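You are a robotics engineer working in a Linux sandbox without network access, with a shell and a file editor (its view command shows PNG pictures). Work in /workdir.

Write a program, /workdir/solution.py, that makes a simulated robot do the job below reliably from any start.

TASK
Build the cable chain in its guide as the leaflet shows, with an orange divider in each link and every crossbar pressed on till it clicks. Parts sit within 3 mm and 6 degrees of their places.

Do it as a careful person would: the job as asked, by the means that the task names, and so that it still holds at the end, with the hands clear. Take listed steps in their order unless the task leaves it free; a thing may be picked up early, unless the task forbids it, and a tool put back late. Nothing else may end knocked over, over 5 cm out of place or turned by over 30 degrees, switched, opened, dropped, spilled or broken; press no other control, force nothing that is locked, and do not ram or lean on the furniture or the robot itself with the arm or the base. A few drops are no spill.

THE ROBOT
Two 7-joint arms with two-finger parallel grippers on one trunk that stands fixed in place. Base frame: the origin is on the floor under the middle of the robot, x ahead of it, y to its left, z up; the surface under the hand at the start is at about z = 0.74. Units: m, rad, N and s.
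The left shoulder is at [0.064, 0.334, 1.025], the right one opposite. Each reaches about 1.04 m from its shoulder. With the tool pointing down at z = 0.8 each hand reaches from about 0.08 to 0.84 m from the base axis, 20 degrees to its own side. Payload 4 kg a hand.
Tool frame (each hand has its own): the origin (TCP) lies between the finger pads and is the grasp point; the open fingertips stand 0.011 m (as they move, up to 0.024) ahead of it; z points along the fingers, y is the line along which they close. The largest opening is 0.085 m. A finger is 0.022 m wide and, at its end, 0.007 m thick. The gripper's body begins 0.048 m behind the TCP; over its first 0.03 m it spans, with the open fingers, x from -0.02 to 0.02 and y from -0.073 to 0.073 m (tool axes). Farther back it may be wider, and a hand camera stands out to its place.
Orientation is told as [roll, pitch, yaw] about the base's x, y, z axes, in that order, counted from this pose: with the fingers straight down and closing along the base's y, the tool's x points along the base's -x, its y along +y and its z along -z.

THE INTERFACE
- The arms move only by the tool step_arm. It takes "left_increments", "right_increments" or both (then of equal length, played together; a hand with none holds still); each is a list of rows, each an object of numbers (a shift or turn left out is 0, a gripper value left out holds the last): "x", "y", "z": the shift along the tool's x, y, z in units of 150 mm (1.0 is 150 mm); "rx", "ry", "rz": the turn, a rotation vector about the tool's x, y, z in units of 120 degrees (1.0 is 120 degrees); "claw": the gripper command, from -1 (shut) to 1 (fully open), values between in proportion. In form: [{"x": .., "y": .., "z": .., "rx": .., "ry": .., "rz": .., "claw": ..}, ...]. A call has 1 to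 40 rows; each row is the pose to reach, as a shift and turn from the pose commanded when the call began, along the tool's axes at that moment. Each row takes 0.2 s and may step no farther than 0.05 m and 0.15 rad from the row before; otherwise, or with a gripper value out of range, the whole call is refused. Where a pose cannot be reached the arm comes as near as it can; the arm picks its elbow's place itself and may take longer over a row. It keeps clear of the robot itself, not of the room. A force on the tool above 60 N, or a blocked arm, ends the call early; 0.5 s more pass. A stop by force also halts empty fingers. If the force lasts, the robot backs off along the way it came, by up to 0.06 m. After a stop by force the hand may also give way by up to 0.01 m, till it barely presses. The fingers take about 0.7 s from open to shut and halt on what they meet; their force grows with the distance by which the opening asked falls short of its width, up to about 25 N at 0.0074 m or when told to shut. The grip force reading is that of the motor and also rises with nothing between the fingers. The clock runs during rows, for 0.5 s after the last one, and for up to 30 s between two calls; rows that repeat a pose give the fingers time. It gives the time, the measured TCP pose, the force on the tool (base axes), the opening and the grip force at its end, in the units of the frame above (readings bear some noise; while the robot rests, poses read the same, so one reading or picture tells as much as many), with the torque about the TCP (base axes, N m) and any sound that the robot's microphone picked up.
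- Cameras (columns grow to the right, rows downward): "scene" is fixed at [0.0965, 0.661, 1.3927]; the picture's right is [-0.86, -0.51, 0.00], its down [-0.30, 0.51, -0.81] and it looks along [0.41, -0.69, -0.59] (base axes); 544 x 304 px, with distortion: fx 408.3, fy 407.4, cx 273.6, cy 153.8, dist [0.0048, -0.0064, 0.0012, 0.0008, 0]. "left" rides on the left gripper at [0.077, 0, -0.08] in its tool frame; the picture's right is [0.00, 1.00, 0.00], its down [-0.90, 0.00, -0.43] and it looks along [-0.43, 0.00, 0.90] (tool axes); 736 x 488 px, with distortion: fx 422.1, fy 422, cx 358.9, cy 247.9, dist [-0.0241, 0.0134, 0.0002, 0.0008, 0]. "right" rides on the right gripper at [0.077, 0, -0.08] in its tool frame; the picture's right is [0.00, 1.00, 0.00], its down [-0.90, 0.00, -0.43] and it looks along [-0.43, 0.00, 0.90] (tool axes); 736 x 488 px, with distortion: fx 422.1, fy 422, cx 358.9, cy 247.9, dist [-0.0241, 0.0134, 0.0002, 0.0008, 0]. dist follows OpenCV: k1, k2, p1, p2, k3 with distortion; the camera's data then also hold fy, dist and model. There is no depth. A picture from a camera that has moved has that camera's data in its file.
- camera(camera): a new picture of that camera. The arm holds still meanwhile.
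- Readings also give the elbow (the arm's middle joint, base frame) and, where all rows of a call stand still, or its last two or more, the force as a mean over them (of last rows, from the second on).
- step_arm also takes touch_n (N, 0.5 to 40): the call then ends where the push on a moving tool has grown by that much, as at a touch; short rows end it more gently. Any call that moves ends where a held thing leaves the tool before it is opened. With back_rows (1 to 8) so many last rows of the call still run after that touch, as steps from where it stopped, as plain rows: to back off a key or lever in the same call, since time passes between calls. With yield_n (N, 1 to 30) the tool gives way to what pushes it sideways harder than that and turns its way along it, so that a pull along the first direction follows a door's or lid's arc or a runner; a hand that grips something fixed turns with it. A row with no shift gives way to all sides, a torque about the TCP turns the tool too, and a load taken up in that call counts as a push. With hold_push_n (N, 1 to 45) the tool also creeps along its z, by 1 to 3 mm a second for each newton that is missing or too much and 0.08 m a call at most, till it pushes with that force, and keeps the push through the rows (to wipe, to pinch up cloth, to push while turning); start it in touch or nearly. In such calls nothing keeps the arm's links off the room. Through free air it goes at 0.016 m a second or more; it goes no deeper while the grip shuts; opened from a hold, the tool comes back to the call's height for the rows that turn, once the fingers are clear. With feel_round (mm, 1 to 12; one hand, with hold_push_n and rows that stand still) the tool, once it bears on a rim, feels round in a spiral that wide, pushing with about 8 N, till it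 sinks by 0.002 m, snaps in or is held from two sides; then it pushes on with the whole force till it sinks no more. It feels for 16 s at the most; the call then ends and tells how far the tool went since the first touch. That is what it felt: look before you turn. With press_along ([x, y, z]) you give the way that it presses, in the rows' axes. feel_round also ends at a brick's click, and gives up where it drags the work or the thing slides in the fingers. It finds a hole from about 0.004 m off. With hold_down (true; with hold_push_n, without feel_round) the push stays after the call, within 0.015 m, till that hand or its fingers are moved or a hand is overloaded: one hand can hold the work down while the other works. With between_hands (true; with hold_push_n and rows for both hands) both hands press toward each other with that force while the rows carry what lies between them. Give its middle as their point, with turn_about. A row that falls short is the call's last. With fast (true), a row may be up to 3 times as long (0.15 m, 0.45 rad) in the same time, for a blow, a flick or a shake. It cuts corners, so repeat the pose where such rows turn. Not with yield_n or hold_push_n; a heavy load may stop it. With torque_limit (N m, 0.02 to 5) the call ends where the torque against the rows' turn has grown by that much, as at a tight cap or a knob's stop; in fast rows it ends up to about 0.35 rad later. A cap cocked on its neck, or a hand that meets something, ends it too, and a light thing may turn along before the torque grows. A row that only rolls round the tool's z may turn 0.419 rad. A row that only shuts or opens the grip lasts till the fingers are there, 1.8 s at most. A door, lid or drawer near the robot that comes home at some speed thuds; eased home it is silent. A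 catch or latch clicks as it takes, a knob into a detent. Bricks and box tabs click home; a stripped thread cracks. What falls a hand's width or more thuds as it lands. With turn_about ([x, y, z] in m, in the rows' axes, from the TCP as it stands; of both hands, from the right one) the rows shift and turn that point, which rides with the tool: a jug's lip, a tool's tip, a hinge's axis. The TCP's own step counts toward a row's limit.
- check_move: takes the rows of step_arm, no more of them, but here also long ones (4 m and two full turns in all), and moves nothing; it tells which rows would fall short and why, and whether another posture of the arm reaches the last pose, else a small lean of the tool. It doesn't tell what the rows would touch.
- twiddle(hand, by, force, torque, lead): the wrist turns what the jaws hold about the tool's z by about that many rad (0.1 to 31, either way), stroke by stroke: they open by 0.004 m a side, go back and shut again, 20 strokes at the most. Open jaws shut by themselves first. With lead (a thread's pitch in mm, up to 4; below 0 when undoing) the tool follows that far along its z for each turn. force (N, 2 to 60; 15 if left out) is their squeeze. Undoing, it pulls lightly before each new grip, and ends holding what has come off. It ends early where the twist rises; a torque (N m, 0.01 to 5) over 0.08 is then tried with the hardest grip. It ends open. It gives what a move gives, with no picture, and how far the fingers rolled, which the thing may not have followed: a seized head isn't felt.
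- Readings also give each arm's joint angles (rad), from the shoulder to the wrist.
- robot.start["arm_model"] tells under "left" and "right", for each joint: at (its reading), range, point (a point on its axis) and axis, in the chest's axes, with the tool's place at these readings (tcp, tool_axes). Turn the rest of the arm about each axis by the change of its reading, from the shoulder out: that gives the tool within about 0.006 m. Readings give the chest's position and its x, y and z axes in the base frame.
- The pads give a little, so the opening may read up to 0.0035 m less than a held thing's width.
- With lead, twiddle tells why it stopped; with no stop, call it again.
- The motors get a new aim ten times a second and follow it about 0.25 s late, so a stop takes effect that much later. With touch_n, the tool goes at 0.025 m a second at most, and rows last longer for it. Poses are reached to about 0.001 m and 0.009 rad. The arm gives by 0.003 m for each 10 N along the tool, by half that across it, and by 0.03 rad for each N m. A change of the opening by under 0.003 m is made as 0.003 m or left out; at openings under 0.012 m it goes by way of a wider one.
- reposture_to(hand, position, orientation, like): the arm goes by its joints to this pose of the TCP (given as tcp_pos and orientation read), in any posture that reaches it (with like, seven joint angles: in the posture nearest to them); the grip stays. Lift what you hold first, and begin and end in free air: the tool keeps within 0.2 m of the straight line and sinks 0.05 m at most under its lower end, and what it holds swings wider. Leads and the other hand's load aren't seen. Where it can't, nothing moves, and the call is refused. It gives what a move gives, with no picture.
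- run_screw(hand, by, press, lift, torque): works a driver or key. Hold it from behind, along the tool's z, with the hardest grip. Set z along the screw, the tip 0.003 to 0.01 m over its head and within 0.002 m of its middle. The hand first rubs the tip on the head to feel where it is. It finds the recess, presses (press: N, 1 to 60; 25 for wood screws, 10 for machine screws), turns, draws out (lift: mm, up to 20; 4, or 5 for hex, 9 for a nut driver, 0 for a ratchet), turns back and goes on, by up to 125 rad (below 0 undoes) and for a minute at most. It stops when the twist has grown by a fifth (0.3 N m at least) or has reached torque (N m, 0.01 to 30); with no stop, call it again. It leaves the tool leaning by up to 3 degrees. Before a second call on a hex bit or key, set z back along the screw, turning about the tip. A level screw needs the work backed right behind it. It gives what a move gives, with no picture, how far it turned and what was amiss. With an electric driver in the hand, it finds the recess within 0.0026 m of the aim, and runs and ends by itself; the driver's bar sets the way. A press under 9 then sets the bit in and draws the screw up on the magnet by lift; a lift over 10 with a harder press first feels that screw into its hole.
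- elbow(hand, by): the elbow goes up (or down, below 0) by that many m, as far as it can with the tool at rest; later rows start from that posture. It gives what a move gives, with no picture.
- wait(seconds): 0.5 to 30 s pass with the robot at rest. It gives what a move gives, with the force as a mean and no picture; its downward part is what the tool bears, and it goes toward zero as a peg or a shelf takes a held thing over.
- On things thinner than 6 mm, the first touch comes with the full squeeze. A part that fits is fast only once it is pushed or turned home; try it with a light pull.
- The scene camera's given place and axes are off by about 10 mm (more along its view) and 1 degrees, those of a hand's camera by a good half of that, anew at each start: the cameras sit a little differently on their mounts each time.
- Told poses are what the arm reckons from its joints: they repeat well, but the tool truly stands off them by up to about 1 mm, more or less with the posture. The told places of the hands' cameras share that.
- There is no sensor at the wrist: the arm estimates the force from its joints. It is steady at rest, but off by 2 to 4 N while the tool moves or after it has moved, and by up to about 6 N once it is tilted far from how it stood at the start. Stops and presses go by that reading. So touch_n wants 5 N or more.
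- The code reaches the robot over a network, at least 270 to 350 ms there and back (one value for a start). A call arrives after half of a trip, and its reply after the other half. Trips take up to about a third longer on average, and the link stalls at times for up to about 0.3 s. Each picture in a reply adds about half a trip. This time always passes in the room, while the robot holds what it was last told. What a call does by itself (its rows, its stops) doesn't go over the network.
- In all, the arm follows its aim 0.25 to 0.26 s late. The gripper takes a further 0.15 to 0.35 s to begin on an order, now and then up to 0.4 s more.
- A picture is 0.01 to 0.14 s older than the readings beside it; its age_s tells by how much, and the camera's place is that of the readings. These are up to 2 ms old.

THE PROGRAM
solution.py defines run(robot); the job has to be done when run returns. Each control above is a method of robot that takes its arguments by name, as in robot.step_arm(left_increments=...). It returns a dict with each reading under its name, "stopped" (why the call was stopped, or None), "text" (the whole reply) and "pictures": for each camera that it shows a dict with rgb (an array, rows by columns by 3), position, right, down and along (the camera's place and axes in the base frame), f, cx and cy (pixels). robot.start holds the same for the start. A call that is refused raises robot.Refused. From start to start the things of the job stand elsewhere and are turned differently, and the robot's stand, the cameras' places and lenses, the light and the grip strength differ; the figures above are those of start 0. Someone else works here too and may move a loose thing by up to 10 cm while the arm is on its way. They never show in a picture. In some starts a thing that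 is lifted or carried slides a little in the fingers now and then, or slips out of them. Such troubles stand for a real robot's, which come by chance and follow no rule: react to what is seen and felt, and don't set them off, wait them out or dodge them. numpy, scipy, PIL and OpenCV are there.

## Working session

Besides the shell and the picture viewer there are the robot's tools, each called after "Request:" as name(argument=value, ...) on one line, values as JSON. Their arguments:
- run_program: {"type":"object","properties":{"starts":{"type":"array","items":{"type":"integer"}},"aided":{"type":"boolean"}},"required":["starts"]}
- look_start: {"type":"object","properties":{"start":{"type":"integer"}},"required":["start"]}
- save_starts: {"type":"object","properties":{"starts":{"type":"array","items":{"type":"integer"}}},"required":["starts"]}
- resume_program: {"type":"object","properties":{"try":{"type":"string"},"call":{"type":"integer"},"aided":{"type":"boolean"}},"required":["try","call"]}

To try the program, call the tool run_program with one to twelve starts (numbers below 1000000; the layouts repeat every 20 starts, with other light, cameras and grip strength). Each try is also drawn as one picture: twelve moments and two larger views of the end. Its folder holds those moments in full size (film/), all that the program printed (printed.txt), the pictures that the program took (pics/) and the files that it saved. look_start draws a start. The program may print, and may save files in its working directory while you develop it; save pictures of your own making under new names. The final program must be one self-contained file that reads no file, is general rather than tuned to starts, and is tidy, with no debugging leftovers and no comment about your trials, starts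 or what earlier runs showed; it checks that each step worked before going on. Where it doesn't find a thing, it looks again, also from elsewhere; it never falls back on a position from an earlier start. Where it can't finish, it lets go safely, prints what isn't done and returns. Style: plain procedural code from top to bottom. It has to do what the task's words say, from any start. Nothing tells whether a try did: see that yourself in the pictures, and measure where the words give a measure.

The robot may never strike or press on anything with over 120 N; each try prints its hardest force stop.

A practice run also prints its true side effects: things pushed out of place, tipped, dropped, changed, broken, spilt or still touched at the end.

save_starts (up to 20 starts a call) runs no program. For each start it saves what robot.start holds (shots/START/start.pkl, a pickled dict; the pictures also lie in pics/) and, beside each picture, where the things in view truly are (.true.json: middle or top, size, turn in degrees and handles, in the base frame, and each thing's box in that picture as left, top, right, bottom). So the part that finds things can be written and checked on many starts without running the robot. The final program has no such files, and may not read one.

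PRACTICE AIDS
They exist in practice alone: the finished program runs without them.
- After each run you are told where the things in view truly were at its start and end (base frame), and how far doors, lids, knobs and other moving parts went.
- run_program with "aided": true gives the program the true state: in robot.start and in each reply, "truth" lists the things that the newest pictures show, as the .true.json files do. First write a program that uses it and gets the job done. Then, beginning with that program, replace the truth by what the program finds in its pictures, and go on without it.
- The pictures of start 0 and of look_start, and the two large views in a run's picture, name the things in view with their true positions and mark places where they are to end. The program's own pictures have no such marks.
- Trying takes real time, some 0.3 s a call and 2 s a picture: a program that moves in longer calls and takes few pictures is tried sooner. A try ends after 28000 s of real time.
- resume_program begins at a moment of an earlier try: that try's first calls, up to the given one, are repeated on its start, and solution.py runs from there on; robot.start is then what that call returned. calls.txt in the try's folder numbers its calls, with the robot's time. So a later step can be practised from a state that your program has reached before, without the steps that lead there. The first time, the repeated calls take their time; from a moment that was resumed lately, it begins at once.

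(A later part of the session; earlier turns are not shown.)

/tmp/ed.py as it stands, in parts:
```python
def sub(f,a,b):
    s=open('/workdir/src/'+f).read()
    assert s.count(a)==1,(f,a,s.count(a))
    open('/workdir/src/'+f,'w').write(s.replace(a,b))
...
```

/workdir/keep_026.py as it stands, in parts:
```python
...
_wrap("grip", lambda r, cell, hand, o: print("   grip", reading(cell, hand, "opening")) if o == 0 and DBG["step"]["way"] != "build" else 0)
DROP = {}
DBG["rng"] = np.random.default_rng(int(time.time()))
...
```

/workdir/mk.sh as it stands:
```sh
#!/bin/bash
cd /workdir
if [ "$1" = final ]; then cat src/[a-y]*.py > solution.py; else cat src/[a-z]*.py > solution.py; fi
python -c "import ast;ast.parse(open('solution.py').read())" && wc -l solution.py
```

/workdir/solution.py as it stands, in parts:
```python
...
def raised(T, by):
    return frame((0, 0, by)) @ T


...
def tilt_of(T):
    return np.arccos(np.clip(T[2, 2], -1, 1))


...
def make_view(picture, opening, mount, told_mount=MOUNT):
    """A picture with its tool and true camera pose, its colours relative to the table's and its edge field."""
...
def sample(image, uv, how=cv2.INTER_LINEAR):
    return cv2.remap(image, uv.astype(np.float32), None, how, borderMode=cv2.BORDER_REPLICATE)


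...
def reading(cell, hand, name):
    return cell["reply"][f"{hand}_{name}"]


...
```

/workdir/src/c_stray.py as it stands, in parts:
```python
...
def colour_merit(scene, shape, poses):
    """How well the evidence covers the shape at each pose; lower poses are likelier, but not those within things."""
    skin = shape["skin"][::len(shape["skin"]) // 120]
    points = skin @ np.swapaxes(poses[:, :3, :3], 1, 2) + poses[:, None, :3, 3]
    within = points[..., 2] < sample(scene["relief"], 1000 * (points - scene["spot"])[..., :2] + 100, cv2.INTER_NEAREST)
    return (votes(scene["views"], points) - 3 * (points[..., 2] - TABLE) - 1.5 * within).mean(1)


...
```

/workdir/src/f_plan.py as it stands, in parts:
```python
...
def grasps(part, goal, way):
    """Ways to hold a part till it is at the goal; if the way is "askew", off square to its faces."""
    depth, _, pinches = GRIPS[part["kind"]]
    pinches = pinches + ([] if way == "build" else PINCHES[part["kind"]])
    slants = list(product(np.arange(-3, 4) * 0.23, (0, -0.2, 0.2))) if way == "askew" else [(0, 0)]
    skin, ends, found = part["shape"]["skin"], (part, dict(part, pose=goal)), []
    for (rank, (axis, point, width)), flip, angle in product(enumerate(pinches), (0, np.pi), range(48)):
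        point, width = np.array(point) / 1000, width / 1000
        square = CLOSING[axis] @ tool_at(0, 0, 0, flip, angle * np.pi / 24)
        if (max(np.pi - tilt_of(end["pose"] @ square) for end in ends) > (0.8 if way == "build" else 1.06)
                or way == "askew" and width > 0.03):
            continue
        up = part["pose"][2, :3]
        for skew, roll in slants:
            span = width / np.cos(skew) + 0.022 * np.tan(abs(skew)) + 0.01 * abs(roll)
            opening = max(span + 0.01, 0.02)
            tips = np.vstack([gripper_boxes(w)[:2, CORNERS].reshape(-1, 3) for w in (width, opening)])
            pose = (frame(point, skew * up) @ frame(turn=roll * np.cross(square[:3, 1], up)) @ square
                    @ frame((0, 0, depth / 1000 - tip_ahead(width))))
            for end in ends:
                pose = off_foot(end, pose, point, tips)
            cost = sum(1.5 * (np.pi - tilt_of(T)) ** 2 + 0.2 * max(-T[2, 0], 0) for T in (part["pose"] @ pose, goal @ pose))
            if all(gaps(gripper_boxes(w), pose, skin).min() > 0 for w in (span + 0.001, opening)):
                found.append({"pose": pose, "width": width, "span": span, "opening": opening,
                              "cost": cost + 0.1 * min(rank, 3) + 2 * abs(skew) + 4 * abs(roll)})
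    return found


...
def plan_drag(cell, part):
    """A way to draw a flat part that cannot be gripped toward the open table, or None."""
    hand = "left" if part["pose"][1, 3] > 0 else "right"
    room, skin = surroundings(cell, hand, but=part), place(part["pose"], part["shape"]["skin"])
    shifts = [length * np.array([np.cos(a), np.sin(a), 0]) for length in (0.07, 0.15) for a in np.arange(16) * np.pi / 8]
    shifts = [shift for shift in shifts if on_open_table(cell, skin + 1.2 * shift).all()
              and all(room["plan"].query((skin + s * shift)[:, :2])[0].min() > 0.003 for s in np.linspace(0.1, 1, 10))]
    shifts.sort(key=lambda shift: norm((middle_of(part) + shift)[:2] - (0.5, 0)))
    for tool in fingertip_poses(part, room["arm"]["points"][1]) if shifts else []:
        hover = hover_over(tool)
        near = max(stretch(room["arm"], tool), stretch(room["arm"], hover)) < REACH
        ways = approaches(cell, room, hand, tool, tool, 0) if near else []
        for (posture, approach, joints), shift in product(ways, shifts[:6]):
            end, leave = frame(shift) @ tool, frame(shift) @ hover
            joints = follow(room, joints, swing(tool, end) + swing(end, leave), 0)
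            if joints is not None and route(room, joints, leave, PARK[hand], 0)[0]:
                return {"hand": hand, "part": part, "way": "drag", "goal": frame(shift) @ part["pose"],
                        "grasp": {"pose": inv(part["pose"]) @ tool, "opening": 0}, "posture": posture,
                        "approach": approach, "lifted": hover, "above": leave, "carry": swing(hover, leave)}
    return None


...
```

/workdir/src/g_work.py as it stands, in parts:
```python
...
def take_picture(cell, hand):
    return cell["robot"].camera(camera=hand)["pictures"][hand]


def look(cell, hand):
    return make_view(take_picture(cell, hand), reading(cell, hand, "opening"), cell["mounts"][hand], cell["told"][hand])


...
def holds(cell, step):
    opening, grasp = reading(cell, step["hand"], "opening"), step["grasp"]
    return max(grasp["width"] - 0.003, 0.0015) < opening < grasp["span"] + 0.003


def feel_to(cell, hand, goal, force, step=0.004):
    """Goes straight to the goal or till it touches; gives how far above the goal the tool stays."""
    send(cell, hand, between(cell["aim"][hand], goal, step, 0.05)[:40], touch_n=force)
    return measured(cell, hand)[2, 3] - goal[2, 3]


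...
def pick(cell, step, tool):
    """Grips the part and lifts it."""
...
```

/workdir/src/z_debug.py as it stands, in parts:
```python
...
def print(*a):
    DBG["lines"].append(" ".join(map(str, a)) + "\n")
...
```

```bash
cd /workdir && cat src/g_work.py
```

```text
# ---------------------------------------------------------------- looking round

# places high over the table to take pictures from: x, y, yaw and lean in degrees
LOOKOUTS = {"left": [(0.54, 0.28, 270, 0), (0.56, 0.08, 270, 0), (0.54, -0.02, 90, 0), (0.46, 0.02, 5, 0),
                     (0.60, 0.0, 0, 28), (0.54, 0.18, 70, 0)],
            "right": [(0.50, -0.30, 149, 0), (0.42, -0.30, 25, 0), (0.62, -0.30, 25, 0), (0.58, -0.26, 90, 0),
                      (0.60, -0.30, 270, 0)]}
NEEDED = {"link": 5, "end bracket": 1, "divider": 5, "crossbar": 5}


def way_to(cell, hand, goal, width, held=None):
    """A free route to the goal, rising first if there is none from here, or None."""
    room = surroundings(cell, hand, but=cell["held"])
    for rise in (0, 0.02, 0.05, 0.1):
        start = raised(cell["aim"][hand], rise)
        rising, joints = swing(cell["aim"][hand], start), joints_of(cell, hand)
        for tool in rising:
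            joints = None if joints is None else solve_joints(room["arm"], joints, tool)
        poses = None if joints is None else route(room, joints, start, goal, width, held)[0]
        if poses:
            return rising + poses
    return None


def go_to(cell, hand, goal, opening=None, held=None):
    poses = way_to(cell, hand, goal, opening or reading(cell, hand, "opening"), held)
    if poses is None:
        raise Trouble(f"the {hand} arm has no free way")
    travel(cell, hand, poses, opening)


def take_picture(cell, hand):
    return cell["robot"].camera(camera=hand)["pictures"][hand]


def look(cell, hand):
    return make_view(take_picture(cell, hand), reading(cell, hand, "opening"), cell["mounts"][hand], cell["told"][hand])


def look_round(cell, shift):
    """Pictures of the whole table from both hands; the first ones also tell where the cameras sit."""
    views = {}
    for hand in HANDS:
        set_posture(cell, hand, HOME[hand], cell["postures"][hand][0])
        pictures, told = [], []
        for x, y, yaw, lean in LOOKOUTS[hand]:
            go_to(cell, hand, tool_at(x - shift, y, 1.08 - shift, *np.radians([yaw, lean])), WIDEST)
            pictures.append(take_picture(cell, hand))
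            told.append(inv(measured(cell, hand)) @ told_camera(pictures[-1]))
        go_to(cell, hand, PARK[hand])
        if hand not in cell["mounts"]:
            cell["told"][hand] = mean_pose(told)
            cell["mounts"][hand] = true_mount([make_view(picture, WIDEST, MOUNT) for picture in pictures])
        views[hand] = [make_view(picture, WIDEST, cell["mounts"][hand], cell["told"][hand]) for picture in pictures]
    return views


def look_closely(cell, item):
    """Pictures of a thing from close by and from four sides, as far as an arm gets there."""
    x, y, z = middle_of(item)
    hand, views = "left" if y > 0 else "right", []
    cell["things"].append(item)
    set_posture(cell, hand, HOME[hand], cell["postures"][hand][0])
    for side in np.arange(4) * np.pi / 2:
        for rise, lean, turn in product((0, 0.04), (0, 0.35, -0.35), (0, 0.5, -0.5)):
            goal = raised(hover_over(tool_at(x, y, z, side + turn, lean)), rise)
            near = stretch(cell["arms"][hand], goal) < REACH and hand_clear(surroundings(cell, hand), goal, WIDEST)
            poses = way_to(cell, hand, goal, WIDEST) if near else None
            if poses:
                travel(cell, hand, poses, WIDEST)
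                views.append(look(cell, hand))
                break
    go_to(cell, hand, PARK[hand])
    cell["things"].pop()
    return views


def missing(cell):
    counts = dict(NEEDED, guide=1, leaflet=1)
    return [kind for kind, count in counts.items() for _ in range(count - len(of_kind(cell["things"], kind)))]


def racked_dividers(views, rack, others):
    """The dividers that stand in the rack's slots."""
    locate(views, rack, rack["pose"] @ pose_grid((1, 0.012, 0.001)), ON_TABLE, others, 0.7)
    found = []
    for k in range(-2, 3):
        item = dict(thing("divider", rack["pose"] @ frame((0, 0.042 * k, 0.008))), rack=rack)
        search([in_orange(view) for view in views], item, [(0, 0.012, 0.001)], 1, [rack])
        found += [item] * int(looks_right(views, item, [rack]))
    return found


def take_stock(cell, views):
    """Finds what stands on the table or in the rack. Parts that have moved since are left to the hunt."""
    maps, earlier = edge_maps(views), cell["things"]
    cell["edge"], cell["wall"] = table_bounds(views)
    known = [item for item in earlier if item["built"]] or find(views, maps, "guide", 1, [], cell["edge"])
    if known:
        known[0]["built"] = True
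        known += of_kind(earlier, "leaflet") or find(views, maps, "leaflet", 1, known, known[0]["pose"][0, 3] + 0.1)
        for rack in find(views, maps, "rack", 1, known, cell["edge"]):
            known += [rack] + racked_dividers(views, rack, known)
        for kind in () if earlier else ("link", "end bracket", "crossbar"):
            known += find(views, maps, kind, NEEDED[kind], known, cell["edge"])
        known += [item for item in earlier if item["kind"] in NEEDED and "rack" not in item
                  and all(norm(middle_of(item) - middle_of(other)) > 0.006 for other in of_kind(known, item["kind"]))
                  and support(views, item, earlier) > 0.3]
    cell["things"] = known


def hunt(cell, views, kind):
    """Looks for a missing part wherever its colour shows, then from close by, and notes it if it is there."""
    known = cell["things"]
    views = [with_evidence(cell, view, kind) for view in views]
    rated = [pose_anyhow(views, kind, spot, known) for spot in likely_spots(cell, views, kind)]
    rated = [(score, item) for score, item in rated if off_clutter(cell, middle_of(item))]
    for score, item in sorted(rated, key=lambda pair: -pair[0])[:2]:
        close = [with_evidence(cell, view, kind) for view in look_closely(cell, item)] if score > 0.15 else []
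        if len(close) > 1:
            score, item = pose_anyhow(close, kind, middle_of(item), known)
        if score > 0.35 and on_open_table(cell, middle_of(item)):
            known.append(item)
            return


def survey(cell):
    """Learns where everything is, looking again from other places while something is missing."""
    for shift in (0, 0.04, 0.08):
        taken = look_round(cell, shift)
        views = taken["left"] + taken["right"]
        if not cell["things"]:
            take_stock(cell, views)
            cell["mounts"] = {hand: refined_mount(taken[hand], cell["things"]) for hand in HANDS}
            cell["things"] = []
        take_stock(cell, views)
        if not {"guide", "leaflet"} & set(missing(cell)):
            for kind in missing(cell):
                hunt(cell, views, kind)
        if not missing(cell):
            cell["clutter"] = cell["clutter"] if len(cell["clutter"]) else clutter(views, cell["things"])
            return
        print("not found:", ", ".join(missing(cell)))
    if {"guide", "leaflet"} & set(missing(cell)):
        raise Trouble("the guide or the leaflet is not to be seen")


def forget(cell, part):
    """Leaves it to the next survey to tell where the part is."""
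    cell["things"] = [item for item in cell["things"] if item is not part]


# ---------------------------------------------------------------- picking

def spot(cell, view, part):
    """Corrects a standing part's pose from a close picture, a divider's by its rack's; tells whether it is there."""
    item = part.get("rack", part)
    if not astray(item) and item["kind"] != "divider":
        trial = thing(item["kind"], item["pose"])
        poses = item["pose"] @ pose_grid((0, 0.008, 0.001), (1, 0.008, 0.001), (5, 0.06, 0.03))
        if locate([view], trial, poses, ON_TABLE, [other for other in cell["things"] if other is not item]) < 0.3:
            return False
        correction = trial["pose"] @ inv(item["pose"])
        for other in cell["things"]:
            if other is item or other.get("rack") is item:
                other["pose"] = correction @ other["pose"]
    return looks_right([view], part, cell["things"]) or support([view], part, cell["things"]) > 0.6


def grip(cell, hand, opening):
    send(cell, hand, [cell["aim"][hand]], opening)


def holds(cell, step):
    opening, grasp = reading(cell, step["hand"], "opening"), step["grasp"]
    return max(grasp["width"] - 0.003, 0.0015) < opening < grasp["span"] + 0.003


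def feel_to(cell, hand, goal, force, step=0.004):
    """Goes straight to the goal or till it touches; gives how far above the goal the tool stays."""
    send(cell, hand, between(cell["aim"][hand], goal, step, 0.05)[:40], touch_n=force)
    return measured(cell, hand)[2, 3] - goal[2, 3]


def ease_off(cell, hand, goal):
    """Moves straight to the goal, slowly at first."""
    poses = between(cell["aim"][hand], goal, 0.006, 0.1)
    travel(cell, hand, poses[:2] + between(poses[:2][-1], goal, 0.02, 0.1))


def close_in(cell, step):
    """Goes to the part and looks at it closely; gives the tool pose in which to take hold."""
    hand, part = step["hand"], step["part"]
    set_posture(cell, hand, HOME[hand], step["posture"])
    travel(cell, hand, step["approach"], step["grasp"]["opening"])
    if not spot(cell, look(cell, hand), part):
        raise Trouble(f"the {part['kind']} is no longer where it was")
    tool = part["pose"] @ step["grasp"]["pose"]
    travel(cell, hand, swing(cell["aim"][hand], hover_over(tool)))
    return tool


def pick(cell, step, tool):
    """Grips the part and lifts it."""
    hand, part = step["hand"], step["part"]
    if feel_to(cell, hand, tool, 8) > 0.002:
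        raise Trouble(f"the fingers met something on the way down to the {part['kind']}")
    grip(cell, hand, 0)
    if not holds(cell, step):
        raise Trouble(f"the {part['kind']} is not in the fingers")
    cell["held"] = part
    ease_off(cell, hand, at_height(tool, step["lifted"][2, 3]))


def drag(cell, step, tool):
    """Sets the shut fingertips on the part and draws it along."""
    hand = step["hand"]
    if feel_to(cell, hand, raised(tool, 0.005), 8) > 0.002:
        raise Trouble(f"the fingers met something on the way down to the {step['part']['kind']}")
    feel_to(cell, hand, raised(tool, -0.004), 6, 0.001)
    start = cell["aim"][hand]
    travel(cell, hand, between(start, step["goal"] @ inv(step["part"]["pose"]) @ start, 0.005, 1))
    ease_off(cell, hand, raised(cell["aim"][hand], 0.008))
    travel(cell, hand, swing(cell["aim"][hand], step["above"]))


def set_down(cell, step, pose):
    """Lowers the held part till it touches down at the pose, lets go and draws the fingers back."""
    hand, tool = step["hand"], pose @ step["grasp"]["pose"]
    feel_to(cell, hand, raised(tool, -0.003), 7)
    grip(cell, hand, step["grasp"]["opening"])
    cell["held"] = None
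    ease_off(cell, hand, hover_over(cell["aim"][hand]))


def divider_in_hand(view, expected):
    """The held divider, if the end of its orange shows it; that tells its offset, or how far it has slid down."""
    orange = (view["colour"][..., 0] > 1.6 * view["colour"][..., 2] + 0.006).astype(np.float32)
    shifts = product(np.arange(-6, 7) / 2000, [0], np.arange(17) / -1000)
    for shift in sorted(shifts, key=lambda shift: abs(shift[0]) + 0.003 * (shift[2] < 0)):
        held = thing("divider ends", expected @ frame(shift))
        uv = to_pixels(view, place(inv(view["camera"]) @ held["pose"], held["shape"]["hull"] * (1, 0, 1)))
        inside, outside = sample(orange, uv[uv[:, 1].argmin()] + [[(0, 2), (0, -2)]])[0]
        if inside > outside + 0.5:
            slack = [0.001, 0.001, 0.0002, 0.004, 0.01, 0.004]
            fit([view, in_orange(view, 1.1, 1.5)], held, slack, reaches=(3, 2, 2))
            return held
    return None


def in_hand(cell, step, view):
    """The held part as the picture shows it; it may have slid or turned between the pads."""
    kind = step["part"]["kind"]
    held = thing(kind, view["tool"] @ inv(step["grasp"]["pose"]))
    if kind == "divider":
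        held = divider_in_hand(view, held["pose"])
    else:
        pads = view["tool"] @ frame((0, 0, tip_ahead(step["grasp"]["width"]) - 0.008))
        # a crossbar is held by its rim alone: it cannot slide far without falling
        down, turn = (0.002, 0.08) if kind == "crossbar" else (0.008, 0.48)
        slides = frame((0, 0, down - 0.002)) @ pose_grid((0, 0.008, 0.001), (2, down + 0.002, 0.001), (4, turn, 0.04))
        slack = [0.002, 0.001, 0.0005, 0.004, 0.015, 0.004]
        locate([view], held, pads @ slides @ inv(pads) @ held["pose"], slack, axes=pads)
    if not holds(cell, step) or held is None or support([view], held) < 0.3:
        raise Trouble(f"the {kind} has slipped")
    return held


# ---------------------------------------------------------------- building in

# kind: how far short of its seat it may stay when let go, the opening to let go with,
# and the offsets (along, across; in mm) to try in turn
ACROSS = [(0, a) for a in (0, -0.5, 0.5, 0, -1, 1, -0.3, 0.3, -0.7, 0.7, -1.4, 1.4)]
ROUND = [(0, 0), (1.3, 0), (-1.3, 0), (0, 0.9), (0, -0.9), (2.6, 0), (-2.6, 0), *product((1.5, -1.5), (0.9, -0.9))]
SEATING = {"link": (0.0025, 0.068, ACROSS), "end bracket": (0.0025, 0.068, ACROSS),
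           "divider": (0.0025, 0.014, ROUND), "crossbar": (0.006, 0.068, ACROSS[:3])}


def seat_seen(cell, view, kind, number, held):
    """Where a part belongs as this picture shows it, told by the pins that it goes on or between."""
    guide = cell["things"][0]
    joint = {"link": number - 1, "end bracket": 5}.get(kind, number)
    taker = cell["links"][joint - 1] if joint else guide
    others = [held] + [item for item in cell["things"] if item["built"] and item is not taker]
    seen = thing(taker["kind"], taker["pose"])
    poses = seen["pose"] @ pose_grid((0, 0.005, 0.0007), (1, 0.004, 0.0007))
    if locate([view], seen, poses, [0.003, 0.003, 0.002, 0.002, 0.002, 0.01], others, 1.5) < 0.25:
        raise Trouble("the chain is not to be seen")
    pins = place(guide["pose"], np.array([0.056 * joint, 0, 0.03]))
    return frame(place(seen["pose"] @ inv(taker["pose"]), pins) - pins) @ slot_pose(guide["pose"], kind, number)


def install(cell, step, number):
    """Lines the held part up over its seat, lowers it in and lets go; gives the pose in which it was left."""
    hand, kind = step["hand"], step["part"]["kind"]
    view = look(cell, hand)
    held = in_hand(cell, step, view)
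    turned = inv(slot_pose(cell["things"][0]["pose"], kind, number)) @ step["goal"]
    seat = seat_seen(cell, view, kind, number, held)
    allowed, opening, offsets = SEATING[kind]
    room = surroundings(cell, hand, but=step["part"])
    for along, across in offsets:
        tool = seat @ frame((along / 1000, across / 1000, 0)) @ turned @ inv(held["pose"]) @ view["tool"]
        height = min(cell["aim"][hand][2, 3] + 0.006, view["tool"][2, 3])
        clear = at_height(cell["aim"][hand], height)
        poses = [clear] + swing(clear, at_height(tool, height))
        if follow(room, joints_of(cell, hand), poses + [tool], opening, fingers=False, spare=0) is None:
            raise Trouble(f"the {kind} has turned too far in the fingers")
        travel(cell, hand, poses)
        short = feel_to(cell, hand, raised(tool, -0.002), 8) - 0.002
        if not holds(cell, step):
            raise Trouble(f"the {kind} has slipped")
        if short < allowed:
            grip(cell, hand, opening)
            cell["held"] = None
            ease_off(cell, hand, at_height(cell["aim"][hand], view["tool"][2, 3]))
            return seat @ turned
    raise Trouble(f"the {kind} does not go in")


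def check_seated(cell, hand, kind, seat):
    """Looks whether a part that was let go sits in its place."""
    grip(cell, hand, WIDEST)
    view, seen = look(cell, hand), thing(kind, seat)
    others = [item for item in cell["things"] if item["built"]]
    poses = seat @ pose_grid((0, 0.003, 0.0007), (1, 0.003, 0.0007))
    score = locate([view], seen, poses, [0.003, 0.003, 0.002, 0.03, 0.03, 0.03], others, 1.5)
    if score < 0.25 or not in_place(seen["pose"], seat):
        raise Trouble(f"the {kind} does not sit right")


def in_place(pose, seat):
    return np.less(apart(pose, seat), (0.004, 0.1)).all()


def press_home(cell, hand, seat):
    """Presses on the middle of a crossbar with the shut fingertips till it clicks."""
    grip(cell, hand, 0)
    above = cell["aim"][hand]
    down = -above[2, :3]
    tip = np.array([np.clip(down[0] / 0.1, -1, 1) * 0.0065, 0, tip_ahead(0) - 0.0045]) + 0.0045 * down
    tool = frame(place(seat, np.array([0, 0, 0.014])) - place(above, tip)) @ above
    travel(cell, hand, swing(above, raised(tool, 0.012)))
    for force in (22, 30, 40, 40):
        if not cell["clicks"]:
            feel_to(cell, hand, raised(tool, -0.03), force, 0.002)
            travel(cell, hand, between(cell["aim"][hand], raised(tool, 0.012), 0.015, 1))
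    travel(cell, hand, swing(cell["aim"][hand], above))
    if not cell["clicks"]:
        raise Trouble("the crossbar does not click")


def carry_out(cell, step, number):
    """Takes the part and builds it in, or sets it down elsewhere."""
    hand, part = step["hand"], step["part"]
    tool = close_in(cell, step)
    if step["way"] == "drag":
        drag(cell, step, tool)
    else:
        pick(cell, step, tool)
        travel(cell, hand, step["carry"])
    if step["way"] == "build":
        cell["clicks"] = 0
        seat = install(cell, step, number)
        if part["kind"] == "crossbar":
            press_home(cell, hand, seat)
        else:
            check_seated(cell, hand, part["kind"], seat)
        part["built"] = True
    elif cell["held"]:
        set_down(cell, step, step["goal"])
    part["pose"] = step["goal"]
    part.pop("rack", None)
    go_to(cell, hand, PARK[hand])


def retrace(cell, step, holding):
    """Goes back along the planned way, in the planned posture, to its start or to where the part was lifted."""
    hand, home = step["hand"], HOME[step["hand"]]
    way = list(paced(cell["arms"][hand], step["posture"], home,
                     [home, *step["approach"], step["lifted"], *step["carry"]]))
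    way = way[[tool is step["lifted"] for tool, _ in way].index(True):] if holding else way
    nearest = int(np.argmin([np.dot(apart(cell["aim"][hand], tool), (1, 0.2)) for tool, _ in way]))
    tool, joints = way[nearest]
    travel(cell, hand, swing(cell["aim"][hand], tool))
    if joints is not None and np.abs(joints - joints_of(cell, hand)).max() > 0.15:
        set_posture(cell, hand, tool, joints)
    travel(cell, hand, [tool for tool, _ in way[nearest::-1]])


def back_out(cell, step):
    """Goes back the way that the hand came; a part that is still held is put back where it lay."""
    hand, part = step["hand"], step["part"]
    for attempt in range(3):
        try:
            holding = cell["held"] and holds(cell, step) and attempt < 2
            if not holding:
                grip(cell, hand, max(step["grasp"]["opening"], reading(cell, hand, "opening")))
                cell["held"] = None
            now = cell["aim"][hand]
            rise = np.clip(step["above"][2, 3] - now[2, 3], 0.005, None)
            ease_off(cell, hand, raised(now, rise) if holding else now @ frame((0, 0, rise / now[2, 2])))
            retrace(cell, step, holding)
            if holding:
                set_down(cell, step, part["pose"])
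                retrace(cell, step, False)
            set_posture(cell, hand, HOME[hand], cell["postures"][hand][0])
            return go_to(cell, hand, PARK[hand])
        except Trouble as trouble:
            print(trouble)
    raise Trouble(f"the {hand} hand cannot be taken out of the way")


def build_in(cell, kind, number):
    """Puts one part in its place, first setting right whatever has fallen."""
    goal = slot_pose(cell["things"][0]["pose"], kind, number)
    goals = [goal] + [goal @ flat(0, 0, 0, np.pi)] * (kind in ("divider", "crossbar"))
    for _ in range(14):
        step = plan_step(cell, kind, goals)
        if step is None:
            raise Trouble(f"no {kind} can be reached")
        part = step["part"]
        sure = step["way"] == "build" or step["way"] == "move" and not astray(part)
        try:
            carry_out(cell, step, number)
        except Trouble as trouble:
            print(f"{kind} {number}: {trouble}")
            cell["failed"].append(part["pose"] @ step["grasp"]["pose"])
            back_out(cell, step)
            sure = False
        if not sure and not part["built"]:
            forget(cell, part)
            survey(cell)
        for item in of_kind(cell["things"], kind):
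            if any(in_place(item["pose"], seat) for seat in goals) and (item["built"] or kind != "crossbar"):
                item["built"] = True
                cell["links"] += [item] * (kind == "link")
                return
    raise Trouble(f"{kind} {number} could not be built in")


def run(robot):
    cell = dict(new_cell(robot.start), robot=robot)
    to_do = [(kind, number) for kind, count in NEEDED.items() for number in range(1, count + 1)]
    try:
        for hand, y in (("right", -0.3), ("left", 0.22)):
            start = cell["aim"][hand]
            travel(cell, hand, swing(start, frame((0.5, y, 1.1) - start[:3, 3]) @ start))
            set_posture(cell, hand, HOME[hand], cell["postures"][hand][0])
            go_to(cell, hand, PARK[hand])
        survey(cell)
        while to_do:
            build_in(cell, *to_do[0])
            to_do.pop(0)
        print("The chain is built.")
    except Trouble as trouble:
        print(f"Stopped: {trouble}.")
        print("Not done:", ", ".join(f"{kind} {number}" for kind, number in to_do))
```

```bash
cd /workdir && cat src/z_debug.py; cat t4.py; cat lib.py
```

```text
# ================= development logging
import pickle, time, traceback
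np.set_printoptions(precision=2, suppress=True, linewidth=200)
DBG = {"n": 0, "log": [], "truth": None}
_names = {'chain link': 'link', 'end bracket': 'end bracket', 'crossbar': 'crossbar', 'divider': 'divider', 'divider rest': 'rack'}
DBG["lines"] = []
def print(*a):
    DBG["lines"].append(" ".join(map(str, a)) + "\n")
def six(A, B):
    D = inv(A) @ B
    return np.r_[D[:3, 3] * 1000, np.degrees(turn_of(D))]
def _now(cell): return cell["reply"]["time_s"]
def take_picture(cell, hand):
    r = cell["robot"].camera(camera=hand)
    DBG["n"] += 1; DBG["truth"] = r.get("truth")
    p = r["pictures"][hand]
    DBG["last"] = dict(pic=p, hand=hand, opening=reading(cell, hand, "opening"), mount=cell["mounts"].get(hand), told=cell["told"].get(hand), truth=r.get("truth"), n=DBG["n"], t=_now(cell),
        things=[(t["kind"], t["pose"].copy(), t["built"]) for t in cell["things"]], notes=[], bounds=(cell["edge"], cell["wall"]), clutter=cell["clutter"].astype(np.float32))
    DBG["log"].append(DBG["last"])
    return p
def _wrap(name, after):
    f = globals()[name]
    def g(*a, **k):
        r = f(*a, **k); after(r, *a, **k); return r
    globals()[name] = g
def _plan(r, cell, *a):
    if r:
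        g = r["grasp"]["pose"]
        print(f'== t{_now(cell):.0f} {r["part"]["kind"]} at {r["part"]["pose"][:2, 3]} {r["hand"]} lean {np.degrees(np.arcsin(-r["part"]["pose"][2, :3] @ g[:3, 0])):.0f} {r["way"]}' + ("" if r["way"] == "build" else f' w{r["grasp"].get("width",0)*1000:.0f} tilt {np.degrees(tilt_of(r["part"]["pose"])):.0f}>{np.degrees(tilt_of(r["goal"])):.0f} lean>{np.degrees(np.arcsin(-r["goal"][2, :3] @ g[:3, 0])):.0f} to {r["goal"][:2, 3]}'))
_wrap("plan_step", _plan)
_spot = spot
def spot(cell, view, item, *a):
    P = item["pose"].copy(); r = _spot(cell, view, item, *a)
    print(f'  #{DBG["n"]} spot', r, six(P, item["pose"])[[0, 1, 5]], round(support([view], item, cell["things"]), 2))
    DBG["last"]["notes"].append(("spot", item["kind"], item["pose"].copy()))
    return r
_spot0 = spot
def _hand(r, cell, step, view):
    print(f'  #{DBG["n"]} held', six(view["tool"] @ inv(step["grasp"]["pose"]), r["pose"]), round(support([view], r), 2), reading(cell, step["hand"], "opening"))
    DBG["last"]["notes"].append(("held", r["kind"], r["pose"].copy(), step["grasp"]["pose"]))
_wrap("in_hand", _hand)
def _seat(r, cell, view, kind, number, others):
    print('   seat', six(slot_pose(cell["things"][0]["pose"], kind, number), r))
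    DBG["last"]["notes"].append(("seat", kind, r.copy(), number))
_wrap("seat_seen", _seat)
def _feel(r, cell, hand, goal, force, *a):
    print(f'   feel {force} short {r*1000:.1f} off', (measured(cell, hand) - goal)[:2, 3] * 1000, 'F', reading(cell, hand, "contact_force"), "stop" if cell["reply"]["stopped"] else "", cell["reply"].get("heard") or "")
_wrap("feel_to", _feel)
_wrap("take_stock", lambda r, cell, views: print("stock ends at", DBG["n"], "missing", missing(cell), "wall", round(cell["wall"], 3)))
def _truth(kind, p):
    T = [t for d in DBG["log"][-11:] for t in d["truth"] or [] if _names.get(t["name"]) == kind][::-1]
    t = min(T, key=lambda t: norm(np.array(t["centre"]) - p), default=None)
    return "" if t is None else f'true off {(p - t["centre"]) * 1000} tilt {t["tilt"]}'
def _any(r, views, kind, spot, known):
    it = r[1]; p = place(it["pose"], (it["shape"]["low"] + it["shape"]["high"]) / 2)
    if r[0] > 0.15: print(f'  #{DBG["n"]} anyhow {kind} {len(views)}v {r[0]:.2f} {p.round(3).tolist()} tilt {np.degrees(tilt_of(it["pose"])):.0f}', _truth(kind, p))
    if len(views) < 6: DBG["last"]["notes"].append(("hunt", kind, it["pose"].copy(), len(views)))
_wrap("pose_anyhow", _any)
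DBG["moves"] = []
def _cmd(r, cell, name, **a):
    DBG["moves"].append(dict(name=name, args=a, stopped=r, t=_now(cell), text=cell["reply"]["text"] if r else "", **{h: (joints_of(cell, h), measured(cell, h), reading(cell, h, "elbow")) for h in HANDS}))
_wrap("command", _cmd)
_locate = locate
def locate(views, item, *a, **k):
    P = item["pose"].copy(); r = _locate(views, item, *a, **k); DBG["loc"] = (r, six(P, item["pose"]), item); return r
_check = check_seated
def check_seated(cell, hand, kind, seat):
    try: _check(cell, hand, kind, seat)
    finally:
        print(f'  #{DBG["n"]} seated {DBG["loc"][0]:.2f}', DBG["loc"][1]); DBG["last"]["notes"].append(("seated", kind, DBG["loc"][2]["pose"].copy()))
_wrap("grip", lambda r, cell, hand, o: print("   grip", reading(cell, hand, "opening")) if o == 0 and DBG["step"]["way"] != "build" else 0)
DROP = {"link": 0.25, "end bracket": 0.5, "crossbar": 0.3, "divider": 0.3}
AT_END = True
DBG["rng"] = np.random.default_rng(int(time.time()))
_travel = travel
def travel(cell, hand, poses, opening=None):
    step = DBG.get("step")
    if step and poses is step["carry"] and step["way"] == "build" and not DBG.get("dropped") and DBG["rng"].random() < DROP.get(step["part"]["kind"], 0):
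        k = int(DBG["rng"].integers(0, len(poses) - 4)) if len(poses) > 5 else 0
        if AT_END: k = len(poses) - 2 - int(DBG["rng"].integers(0, 2))
        DBG["dropped"] = True
        if k > 8: _travel(cell, hand, poses[:k - 8])
        part = poses[max(0, k - 8):k + 2]
        begin, rows = cell["aim"][hand], []
        for i, T in enumerate(part):
            local = inv(begin) @ T
            rows.append(dict(zip(("x", "y", "z", "rx", "ry", "rz"), np.r_[local[:3, 3] / 0.15, turn_of(local) / np.radians(120)].tolist())))
            if i >= len(part) - 4: rows[-1]["claw"] = 2 * (step["grasp"]["width"] + 0.02) / WIDEST - 1
        cell["reply"] = cell["robot"].step_arm(**{f"{hand}_increments": rows}); cell["aim"][hand] = part[-1]
        raise Trouble(f"TEST DROP at row {k}/{len(poses)} {part[-1][:2, 3]}")
    return _travel(cell, hand, poses, opening)
_wrap("plan_step", lambda r, *a: DBG.update(step=r))
_wrap("install", lambda r, *a: DBG.update(dropped=False))
_run = run
def run(robot):
    try:
        _run(robot)
    except Exception:
        print(traceback.format_exc()[-400:])
    import builtins
    open("full.txt", "w").write("".join(DBG["lines"]))
    builtins.print("".join(l for l in DBG["lines"] if not l.startswith((" ", "==", "stock")))[-700:])
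    for d in DBG["log"]:
        d["pic"] = dict(d["pic"], rgb=np.asarray(d["pic"]["rgb"], np.uint8))
    pickle.dump(DBG["log"], open("log.pkl", "wb"))
    pickle.dump(DBG["moves"], open("moves.pkl", "wb"))
from lib import *
def world(run,st,n=12):
    L=load_log(run,st); cell=new_cell(pickle.load(open(f'shots/{st%20}/start.pkl','rb')))
    cell['things']=things_of(L[n]); V=[view_of(L[k],L) for k in range(1,12)]; cell['edge'],cell['wall']=table_bounds(V); cell['clutter']=clutter(V,things_of(L[12]))
    for t in cell['things']:
        if t['kind']=='divider' and abs(t['pose'][2,3]-0.748)<0.001 and tilt_of(t['pose'])<0.1 and not t['built']: t['rack']=of_kind(cell['things'],'rack')[0]
    return cell
def describe(p):
    g=p['grasp']; a,b=p['part']['pose']@g['pose'],p['goal']@g['pose']
    f=lambda T:f'{np.degrees(np.arcsin(-T[2,0])):.0f}'+(f'r{np.degrees(np.arcsin(T[2,1])):.0f}' if abs(T[2,1])>0.05 else '')
    return p['hand'][0].upper()+f(a)+('' if (p['way']=='build') else f"(>{f(b)} w{g.get('width',0)*1000:.0f} {p['way']} c{g.get('cost',0):.1f} t{np.degrees(tilt_of(p['goal'])):.0f})")
def play(cell,tag,kinds=NEEDED):
    out='';t0=time.time()
    for t in cell['things']:
        if t['kind']=='divider' and abs(t['pose'][2,3]-0.748)<0.001: t['rack']=1
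    for kind,n in [(a,k+1) for a,c in NEEDED.items() for k in range(c)]:
        G=slot_pose(cell['things'][0]['pose'],kind,n); goals=[G]+([G@flat(0,0,0,np.pi)] if kind in('divider','crossbar') else [])
        if kind not in kinds:
            next(t for t in cell['things'] if t['kind']==kind and not t['built']).update(pose=G,built=True); continue
        for tr in range(5):
            p=plan_step(cell,kind,goals)
            if not p: out+=f' {kind[0]}{n}:NONE{[t["pose"][:2,3].round(2).tolist() for t in cell["things"] if t["kind"]==kind and not t["built"]]}'; break
            out+=f' {p["part"]["kind"][0]}{n}:'+describe(p)
            part=p['part']; part['pose']=p['goal']; part['built']=(p['way']=='build')
            if (p['way']=='build'): break
            part['pose']=on_table(part['shape'],settled(part['shape'],part['pose']),*middle_of(part)[:2])
    print(tag,f'{time.time()-t0:.0f}s',out,flush=True)
if __name__=='__main__':
  W=pickle.load(open('worlds.pkl','rb'))
  for s in map(int,sys.argv[1:]):
    if s>=1000: cell=world(15,s)
    else:
        cell=new_cell(pickle.load(open(f'shots/{s%20}/start.pkl','rb')))
        cell['things']=[thing(k,P) for k,P in W[s][0]]; cell['edge'],cell['wall']=W[s][1]
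        rack=cell['things'][2]['pose']; cell['things']+=[thing('divider',rack@frame((0,0.042*k,0.008))) for k in range(-2,3)]
    play(cell,s)
import glob,pickle,time,json,sys
exec(''.join(open(f).read() for f in sorted(glob.glob('/workdir/src/[a-y]*.py'))))
from PIL import Image
np.set_printoptions(precision=3,suppress=True,linewidth=200)
STARTS=[1,17,20,22,23,25,27,30,34,35,36,39]
def survey_data(s):
    return pickle.load(open(glob.glob(f'/workdir/runs/00[89]_start{s}/survey.pkl')[0],'rb'))
def survey_views(s):
    import os
    D=survey_data(s); f=f'/workdir/v/mount{s}.pkl'
    if not os.path.exists(f): pickle.dump({h:true_mount([make_view(v['pic'],0.085,MOUNT) for v in D if v['hand']==h]) for h in HANDS},open(f,'wb'))
    m=pickle.load(open(f,'rb'))
    return [make_view(v['pic'],0.085,m[v['hand']]) for v in D]
def truth_of(s):
    T={}
    L=[t for c in ('scene','left','right') for t in json.load(open(f'/workdir/shots/{s%20}/pics/000_{c}.true.json'))['things']]
    try: L+=[t for v in survey_data(s) for t in v['truth']]
    except Exception: pass
    N={'chain link':'link','end bracket':'end bracket','crossbar':'crossbar','divider rest':'rack','divider':'divider','chain leaflet':'leaflet'}
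    for t in L:
        if t['name'] in N: T[(N[t['name']],tuple(np.round(t['centre'][:2],2)))]=t
    out=[]
    for k,t in T.items():
        P=flat(t['centre'][0],t['centre'][1],0.748 if k[0]=='divider' else 0.74,np.radians(t['yaw']))
        if k[0]=='leaflet': P=P@frame((0,-0.0965,0))
        if not any(o['kind']==k[0] and apart(o['pose'],P)[0]<0.005 for o in out): out.append(thing(k[0],P))
    return out
def draw(view,items,crop=None,sc=1,others=None,col=(255,255,0),size=None):
    im=(255*np.clip(view['colour']*[0.35,0.5,0.38],0,1)**0.8).astype(np.uint8)
    pts=[project(view,it['pose'],*outline(view,it,items if others is None else others))[0] for it in items]
    if crop is None: crop=(0,0,im.shape[1],im.shape[0])
    if isinstance(crop,int):
        A=np.vstack(pts); crop=(max(0,int(A[:,0].min())-crop),max(0,int(A[:,1].min())-crop),int(A[:,0].max())+crop,int(A[:,1].max())+crop)
    im=im[crop[1]:crop[3],crop[0]:crop[2]]
    if size: sc=size/max(im.shape[:2])
    im=cv2.resize(im,None,fx=sc,fy=sc,interpolation=cv2.INTER_CUBIC)
    for uv in pts:
        for u,v in (uv-crop[:2]+0.5)*sc-0.5: cv2.circle(im,(int(round(u*16)),int(round(v*16))),12,col,-1,cv2.LINE_AA,4)
    return im[::-1,::-1]
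def sheet(ims,cols,out='/workdir/v/a.png'):
    w=max(i.shape[1] for i in ims);h=max(i.shape[0] for i in ims)
    W=np.zeros((h*((len(ims)+cols-1)//cols),w*cols,3),np.uint8)
    for k,i in enumerate(ims): W[(k//cols)*h:(k//cols)*h+i.shape[0],(k%cols)*w:(k%cols)*w+i.shape[1]]=i if i.ndim==3 else i[...,None]
    Image.fromarray(W).save(out)
def load_log(run,start=""):
    return {d['n']:d for d in pickle.load(open(glob.glob(f'/workdir/runs/{run:03d}_*{start}/log.pkl')[0],'rb'))}
def view_of(d,L=None):
    e=d if d['mount'] is not None else next(e for e in L.values() if e['hand']==d['hand'] and e['mount'] is not None)
    return make_view(d['pic'],d['opening'],e['mount'],e.get('told',MOUNT))
def things_of(d):
    return [dict(thing(k,P),built=b) for k,P,b in d['things']]
def show(d,crop=None,sc=1,L=None,size=None,world=False):
    v=view_of(d,L); its=[thing(n[1],n[2]) for n in d['notes'] if n[0]!='seat']
    if world: its+=things_of(d)
    return draw(v,its,crop,sc,size=size)
```

```bash
cd /workdir && awk 'length>120 {print FILENAME": "FNR": "length}' src/[a-y]*.py; cat /tmp/ed.py; python -m pyflakes --version 2>&1 | head -1; python - <<'E'
import ast,re,glob
src=''.join(open(f).read() for f in sorted(glob.glob('/workdir/src/[a-y]*.py')))
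t=ast.parse(src)
names=[n.name for n in t.body if isinstance(n,(ast.FunctionDef,ast.ClassDef))]+[x.id for n in t.body if isinstance(n,ast.Assign) for tt in n.targets for x in ast.walk(tt) if isinstance(x,ast.Name)]
used=[n.id for n in ast.walk(t) if isinstance(n,ast.Name) and isinstance(n.ctx,ast.Load)]
print([n for n in names if n not in used])
for f in t.body:
    if isinstance(f,ast.FunctionDef):
        st={n.id for n in ast.walk(f) if isinstance(n,ast.Name) and isinstance(n.ctx,ast.Store)}|{a.arg for a in f.args.args}
        ld={n.id for n in ast.walk(f) if isinstance(n,ast.Name) and isinstance(n.ctx,ast.Load)}
        if st-ld-{'_'}: print(f.name,st-ld)
        sh=(st&set(names))
        if sh: print(' shadows',f.name,sh)
E
```

```text
src/f_plan.py: 61: 124
src/f_plan.py: 263: 121
def sub(f,a,b):
    s=open('/workdir/src/'+f).read()
    assert s.count(a)==1,(f,a,s.count(a))
    open('/workdir/src/'+f,'w').write(s.replace(a,b))
def cut(f,a,b,new):
    s=open('/workdir/src/'+f).read()
    i=s.index(a); j=s.index(b,i+1) if b else len(s)
    open('/workdir/src/'+f,'w').write(s[:i]+new+s[j:])
python3.13: No module named pyflakes
['run']
 shadows relief {'spot'}
 shadows pose_anyhow {'spot'}
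 shadows route {'spot'}
 shadows approaches {'pick'}
 shadows plan {'pick'}
 shadows free_spots {'spot'}
 shadows hunt {'spot'}
```

```bash
cd /workdir && python - <<'E'
exec(open('/tmp/ed.py').read())
sub('f_plan.py','''            cost = sum(1.5 * (np.pi - tilt_of(T)) ** 2 + 0.2 * max(-T[2, 0], 0) for T in (part["pose"] @ pose, goal @ pose))
''','''            tools = part["pose"] @ pose, goal @ pose
            cost = sum(1.5 * (np.pi - tilt_of(T)) ** 2 + 0.2 * max(-T[2, 0], 0) for T in tools)
''')
sub('f_plan.py','''    shifts = [length * np.array([np.cos(a), np.sin(a), 0]) for length in (0.07, 0.15) for a in np.arange(16) * np.pi / 8]
''','''    shifts = [length * np.array([np.cos(a), np.sin(a), 0])
              for length, a in product((0.07, 0.15), np.arange(16) * np.pi / 8)]
''')
sub('g_work.py','def spot(cell, view, part):','def still_there(cell, view, part):')
sub('g_work.py','if not spot(cell, look(cell, hand), part):','if not still_there(cell, look(cell, hand), part):')
sub('g_work.py','def pick(cell, step, tool):','def take_up(cell, step, tool):')
sub('g_work.py','        pick(cell, step, tool)\n','        take_up(cell, step, tool)\n')
sub('g_work.py','''            holding = cell["held"] and holds(cell, step) and attempt < 2
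            if not holding:
''','''            holding = cell["held"] and holds(cell, step)
            if holding and attempt == 2:
                # with no way back, the part is lowered where it is till it rests
                feel_to(cell, hand, raised(cell["aim"][hand], -0.15), 7)
                holding = False
            if not holding:
''')
sub('g_work.py','''def look(cell, hand):
    return make_view(take_picture(cell, hand), reading(cell, hand, "opening"), cell["mounts"][hand], cell["told"][hand])
''','''def look(cell, hand):
    picture = take_picture(cell, hand)
    return make_view(picture, reading(cell, hand, "opening"), cell["mounts"][hand], cell["told"][hand])
''')
sub('g_work.py','''        except Trouble as trouble:
            print(f"{kind} {number}: {trouble}")''','''        except (Trouble, ValueError) as trouble:
            print(f"{kind} {number}: {trouble}")''')
sub('g_work.py','''    except Trouble as trouble:
        print(f"Stopped: {trouble}.")''','''    except (Trouble, ValueError) as trouble:
        print(f"Stopped: {trouble}.")''')
sub('c_stray.py','''    within = points[..., 2] < sample(scene["relief"], 1000 * (points - scene["spot"])[..., :2] + 100, cv2.INTER_NEAREST)
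''','''    heights = sample(scene["relief"], 1000 * (points - scene["spot"])[..., :2] + 100, cv2.INTER_NEAREST)
    within = points[..., 2] < heights
''')
sub('z_debug.py','''_spot = spot
def spot(cell, view, item, *a):''','''_spot = still_there
def still_there(cell, view, item, *a):''')
sub('z_debug.py','_spot0 = spot\n','')
sub('z_debug.py','DROP = {"link": 0.25, "end bracket": 0.5, "crossbar": 0.3, "divider": 0.3}','DROP = {}')
E
awk 'length>120 {print FILENAME": "FNR": "length}' src/[a-y]*.py; ./mk.sh final; cp solution.py keep_030.py; grep -n -i "debug\|DBG\|pickle\|open(" solution.py
```

```text
1771 solution.py
```

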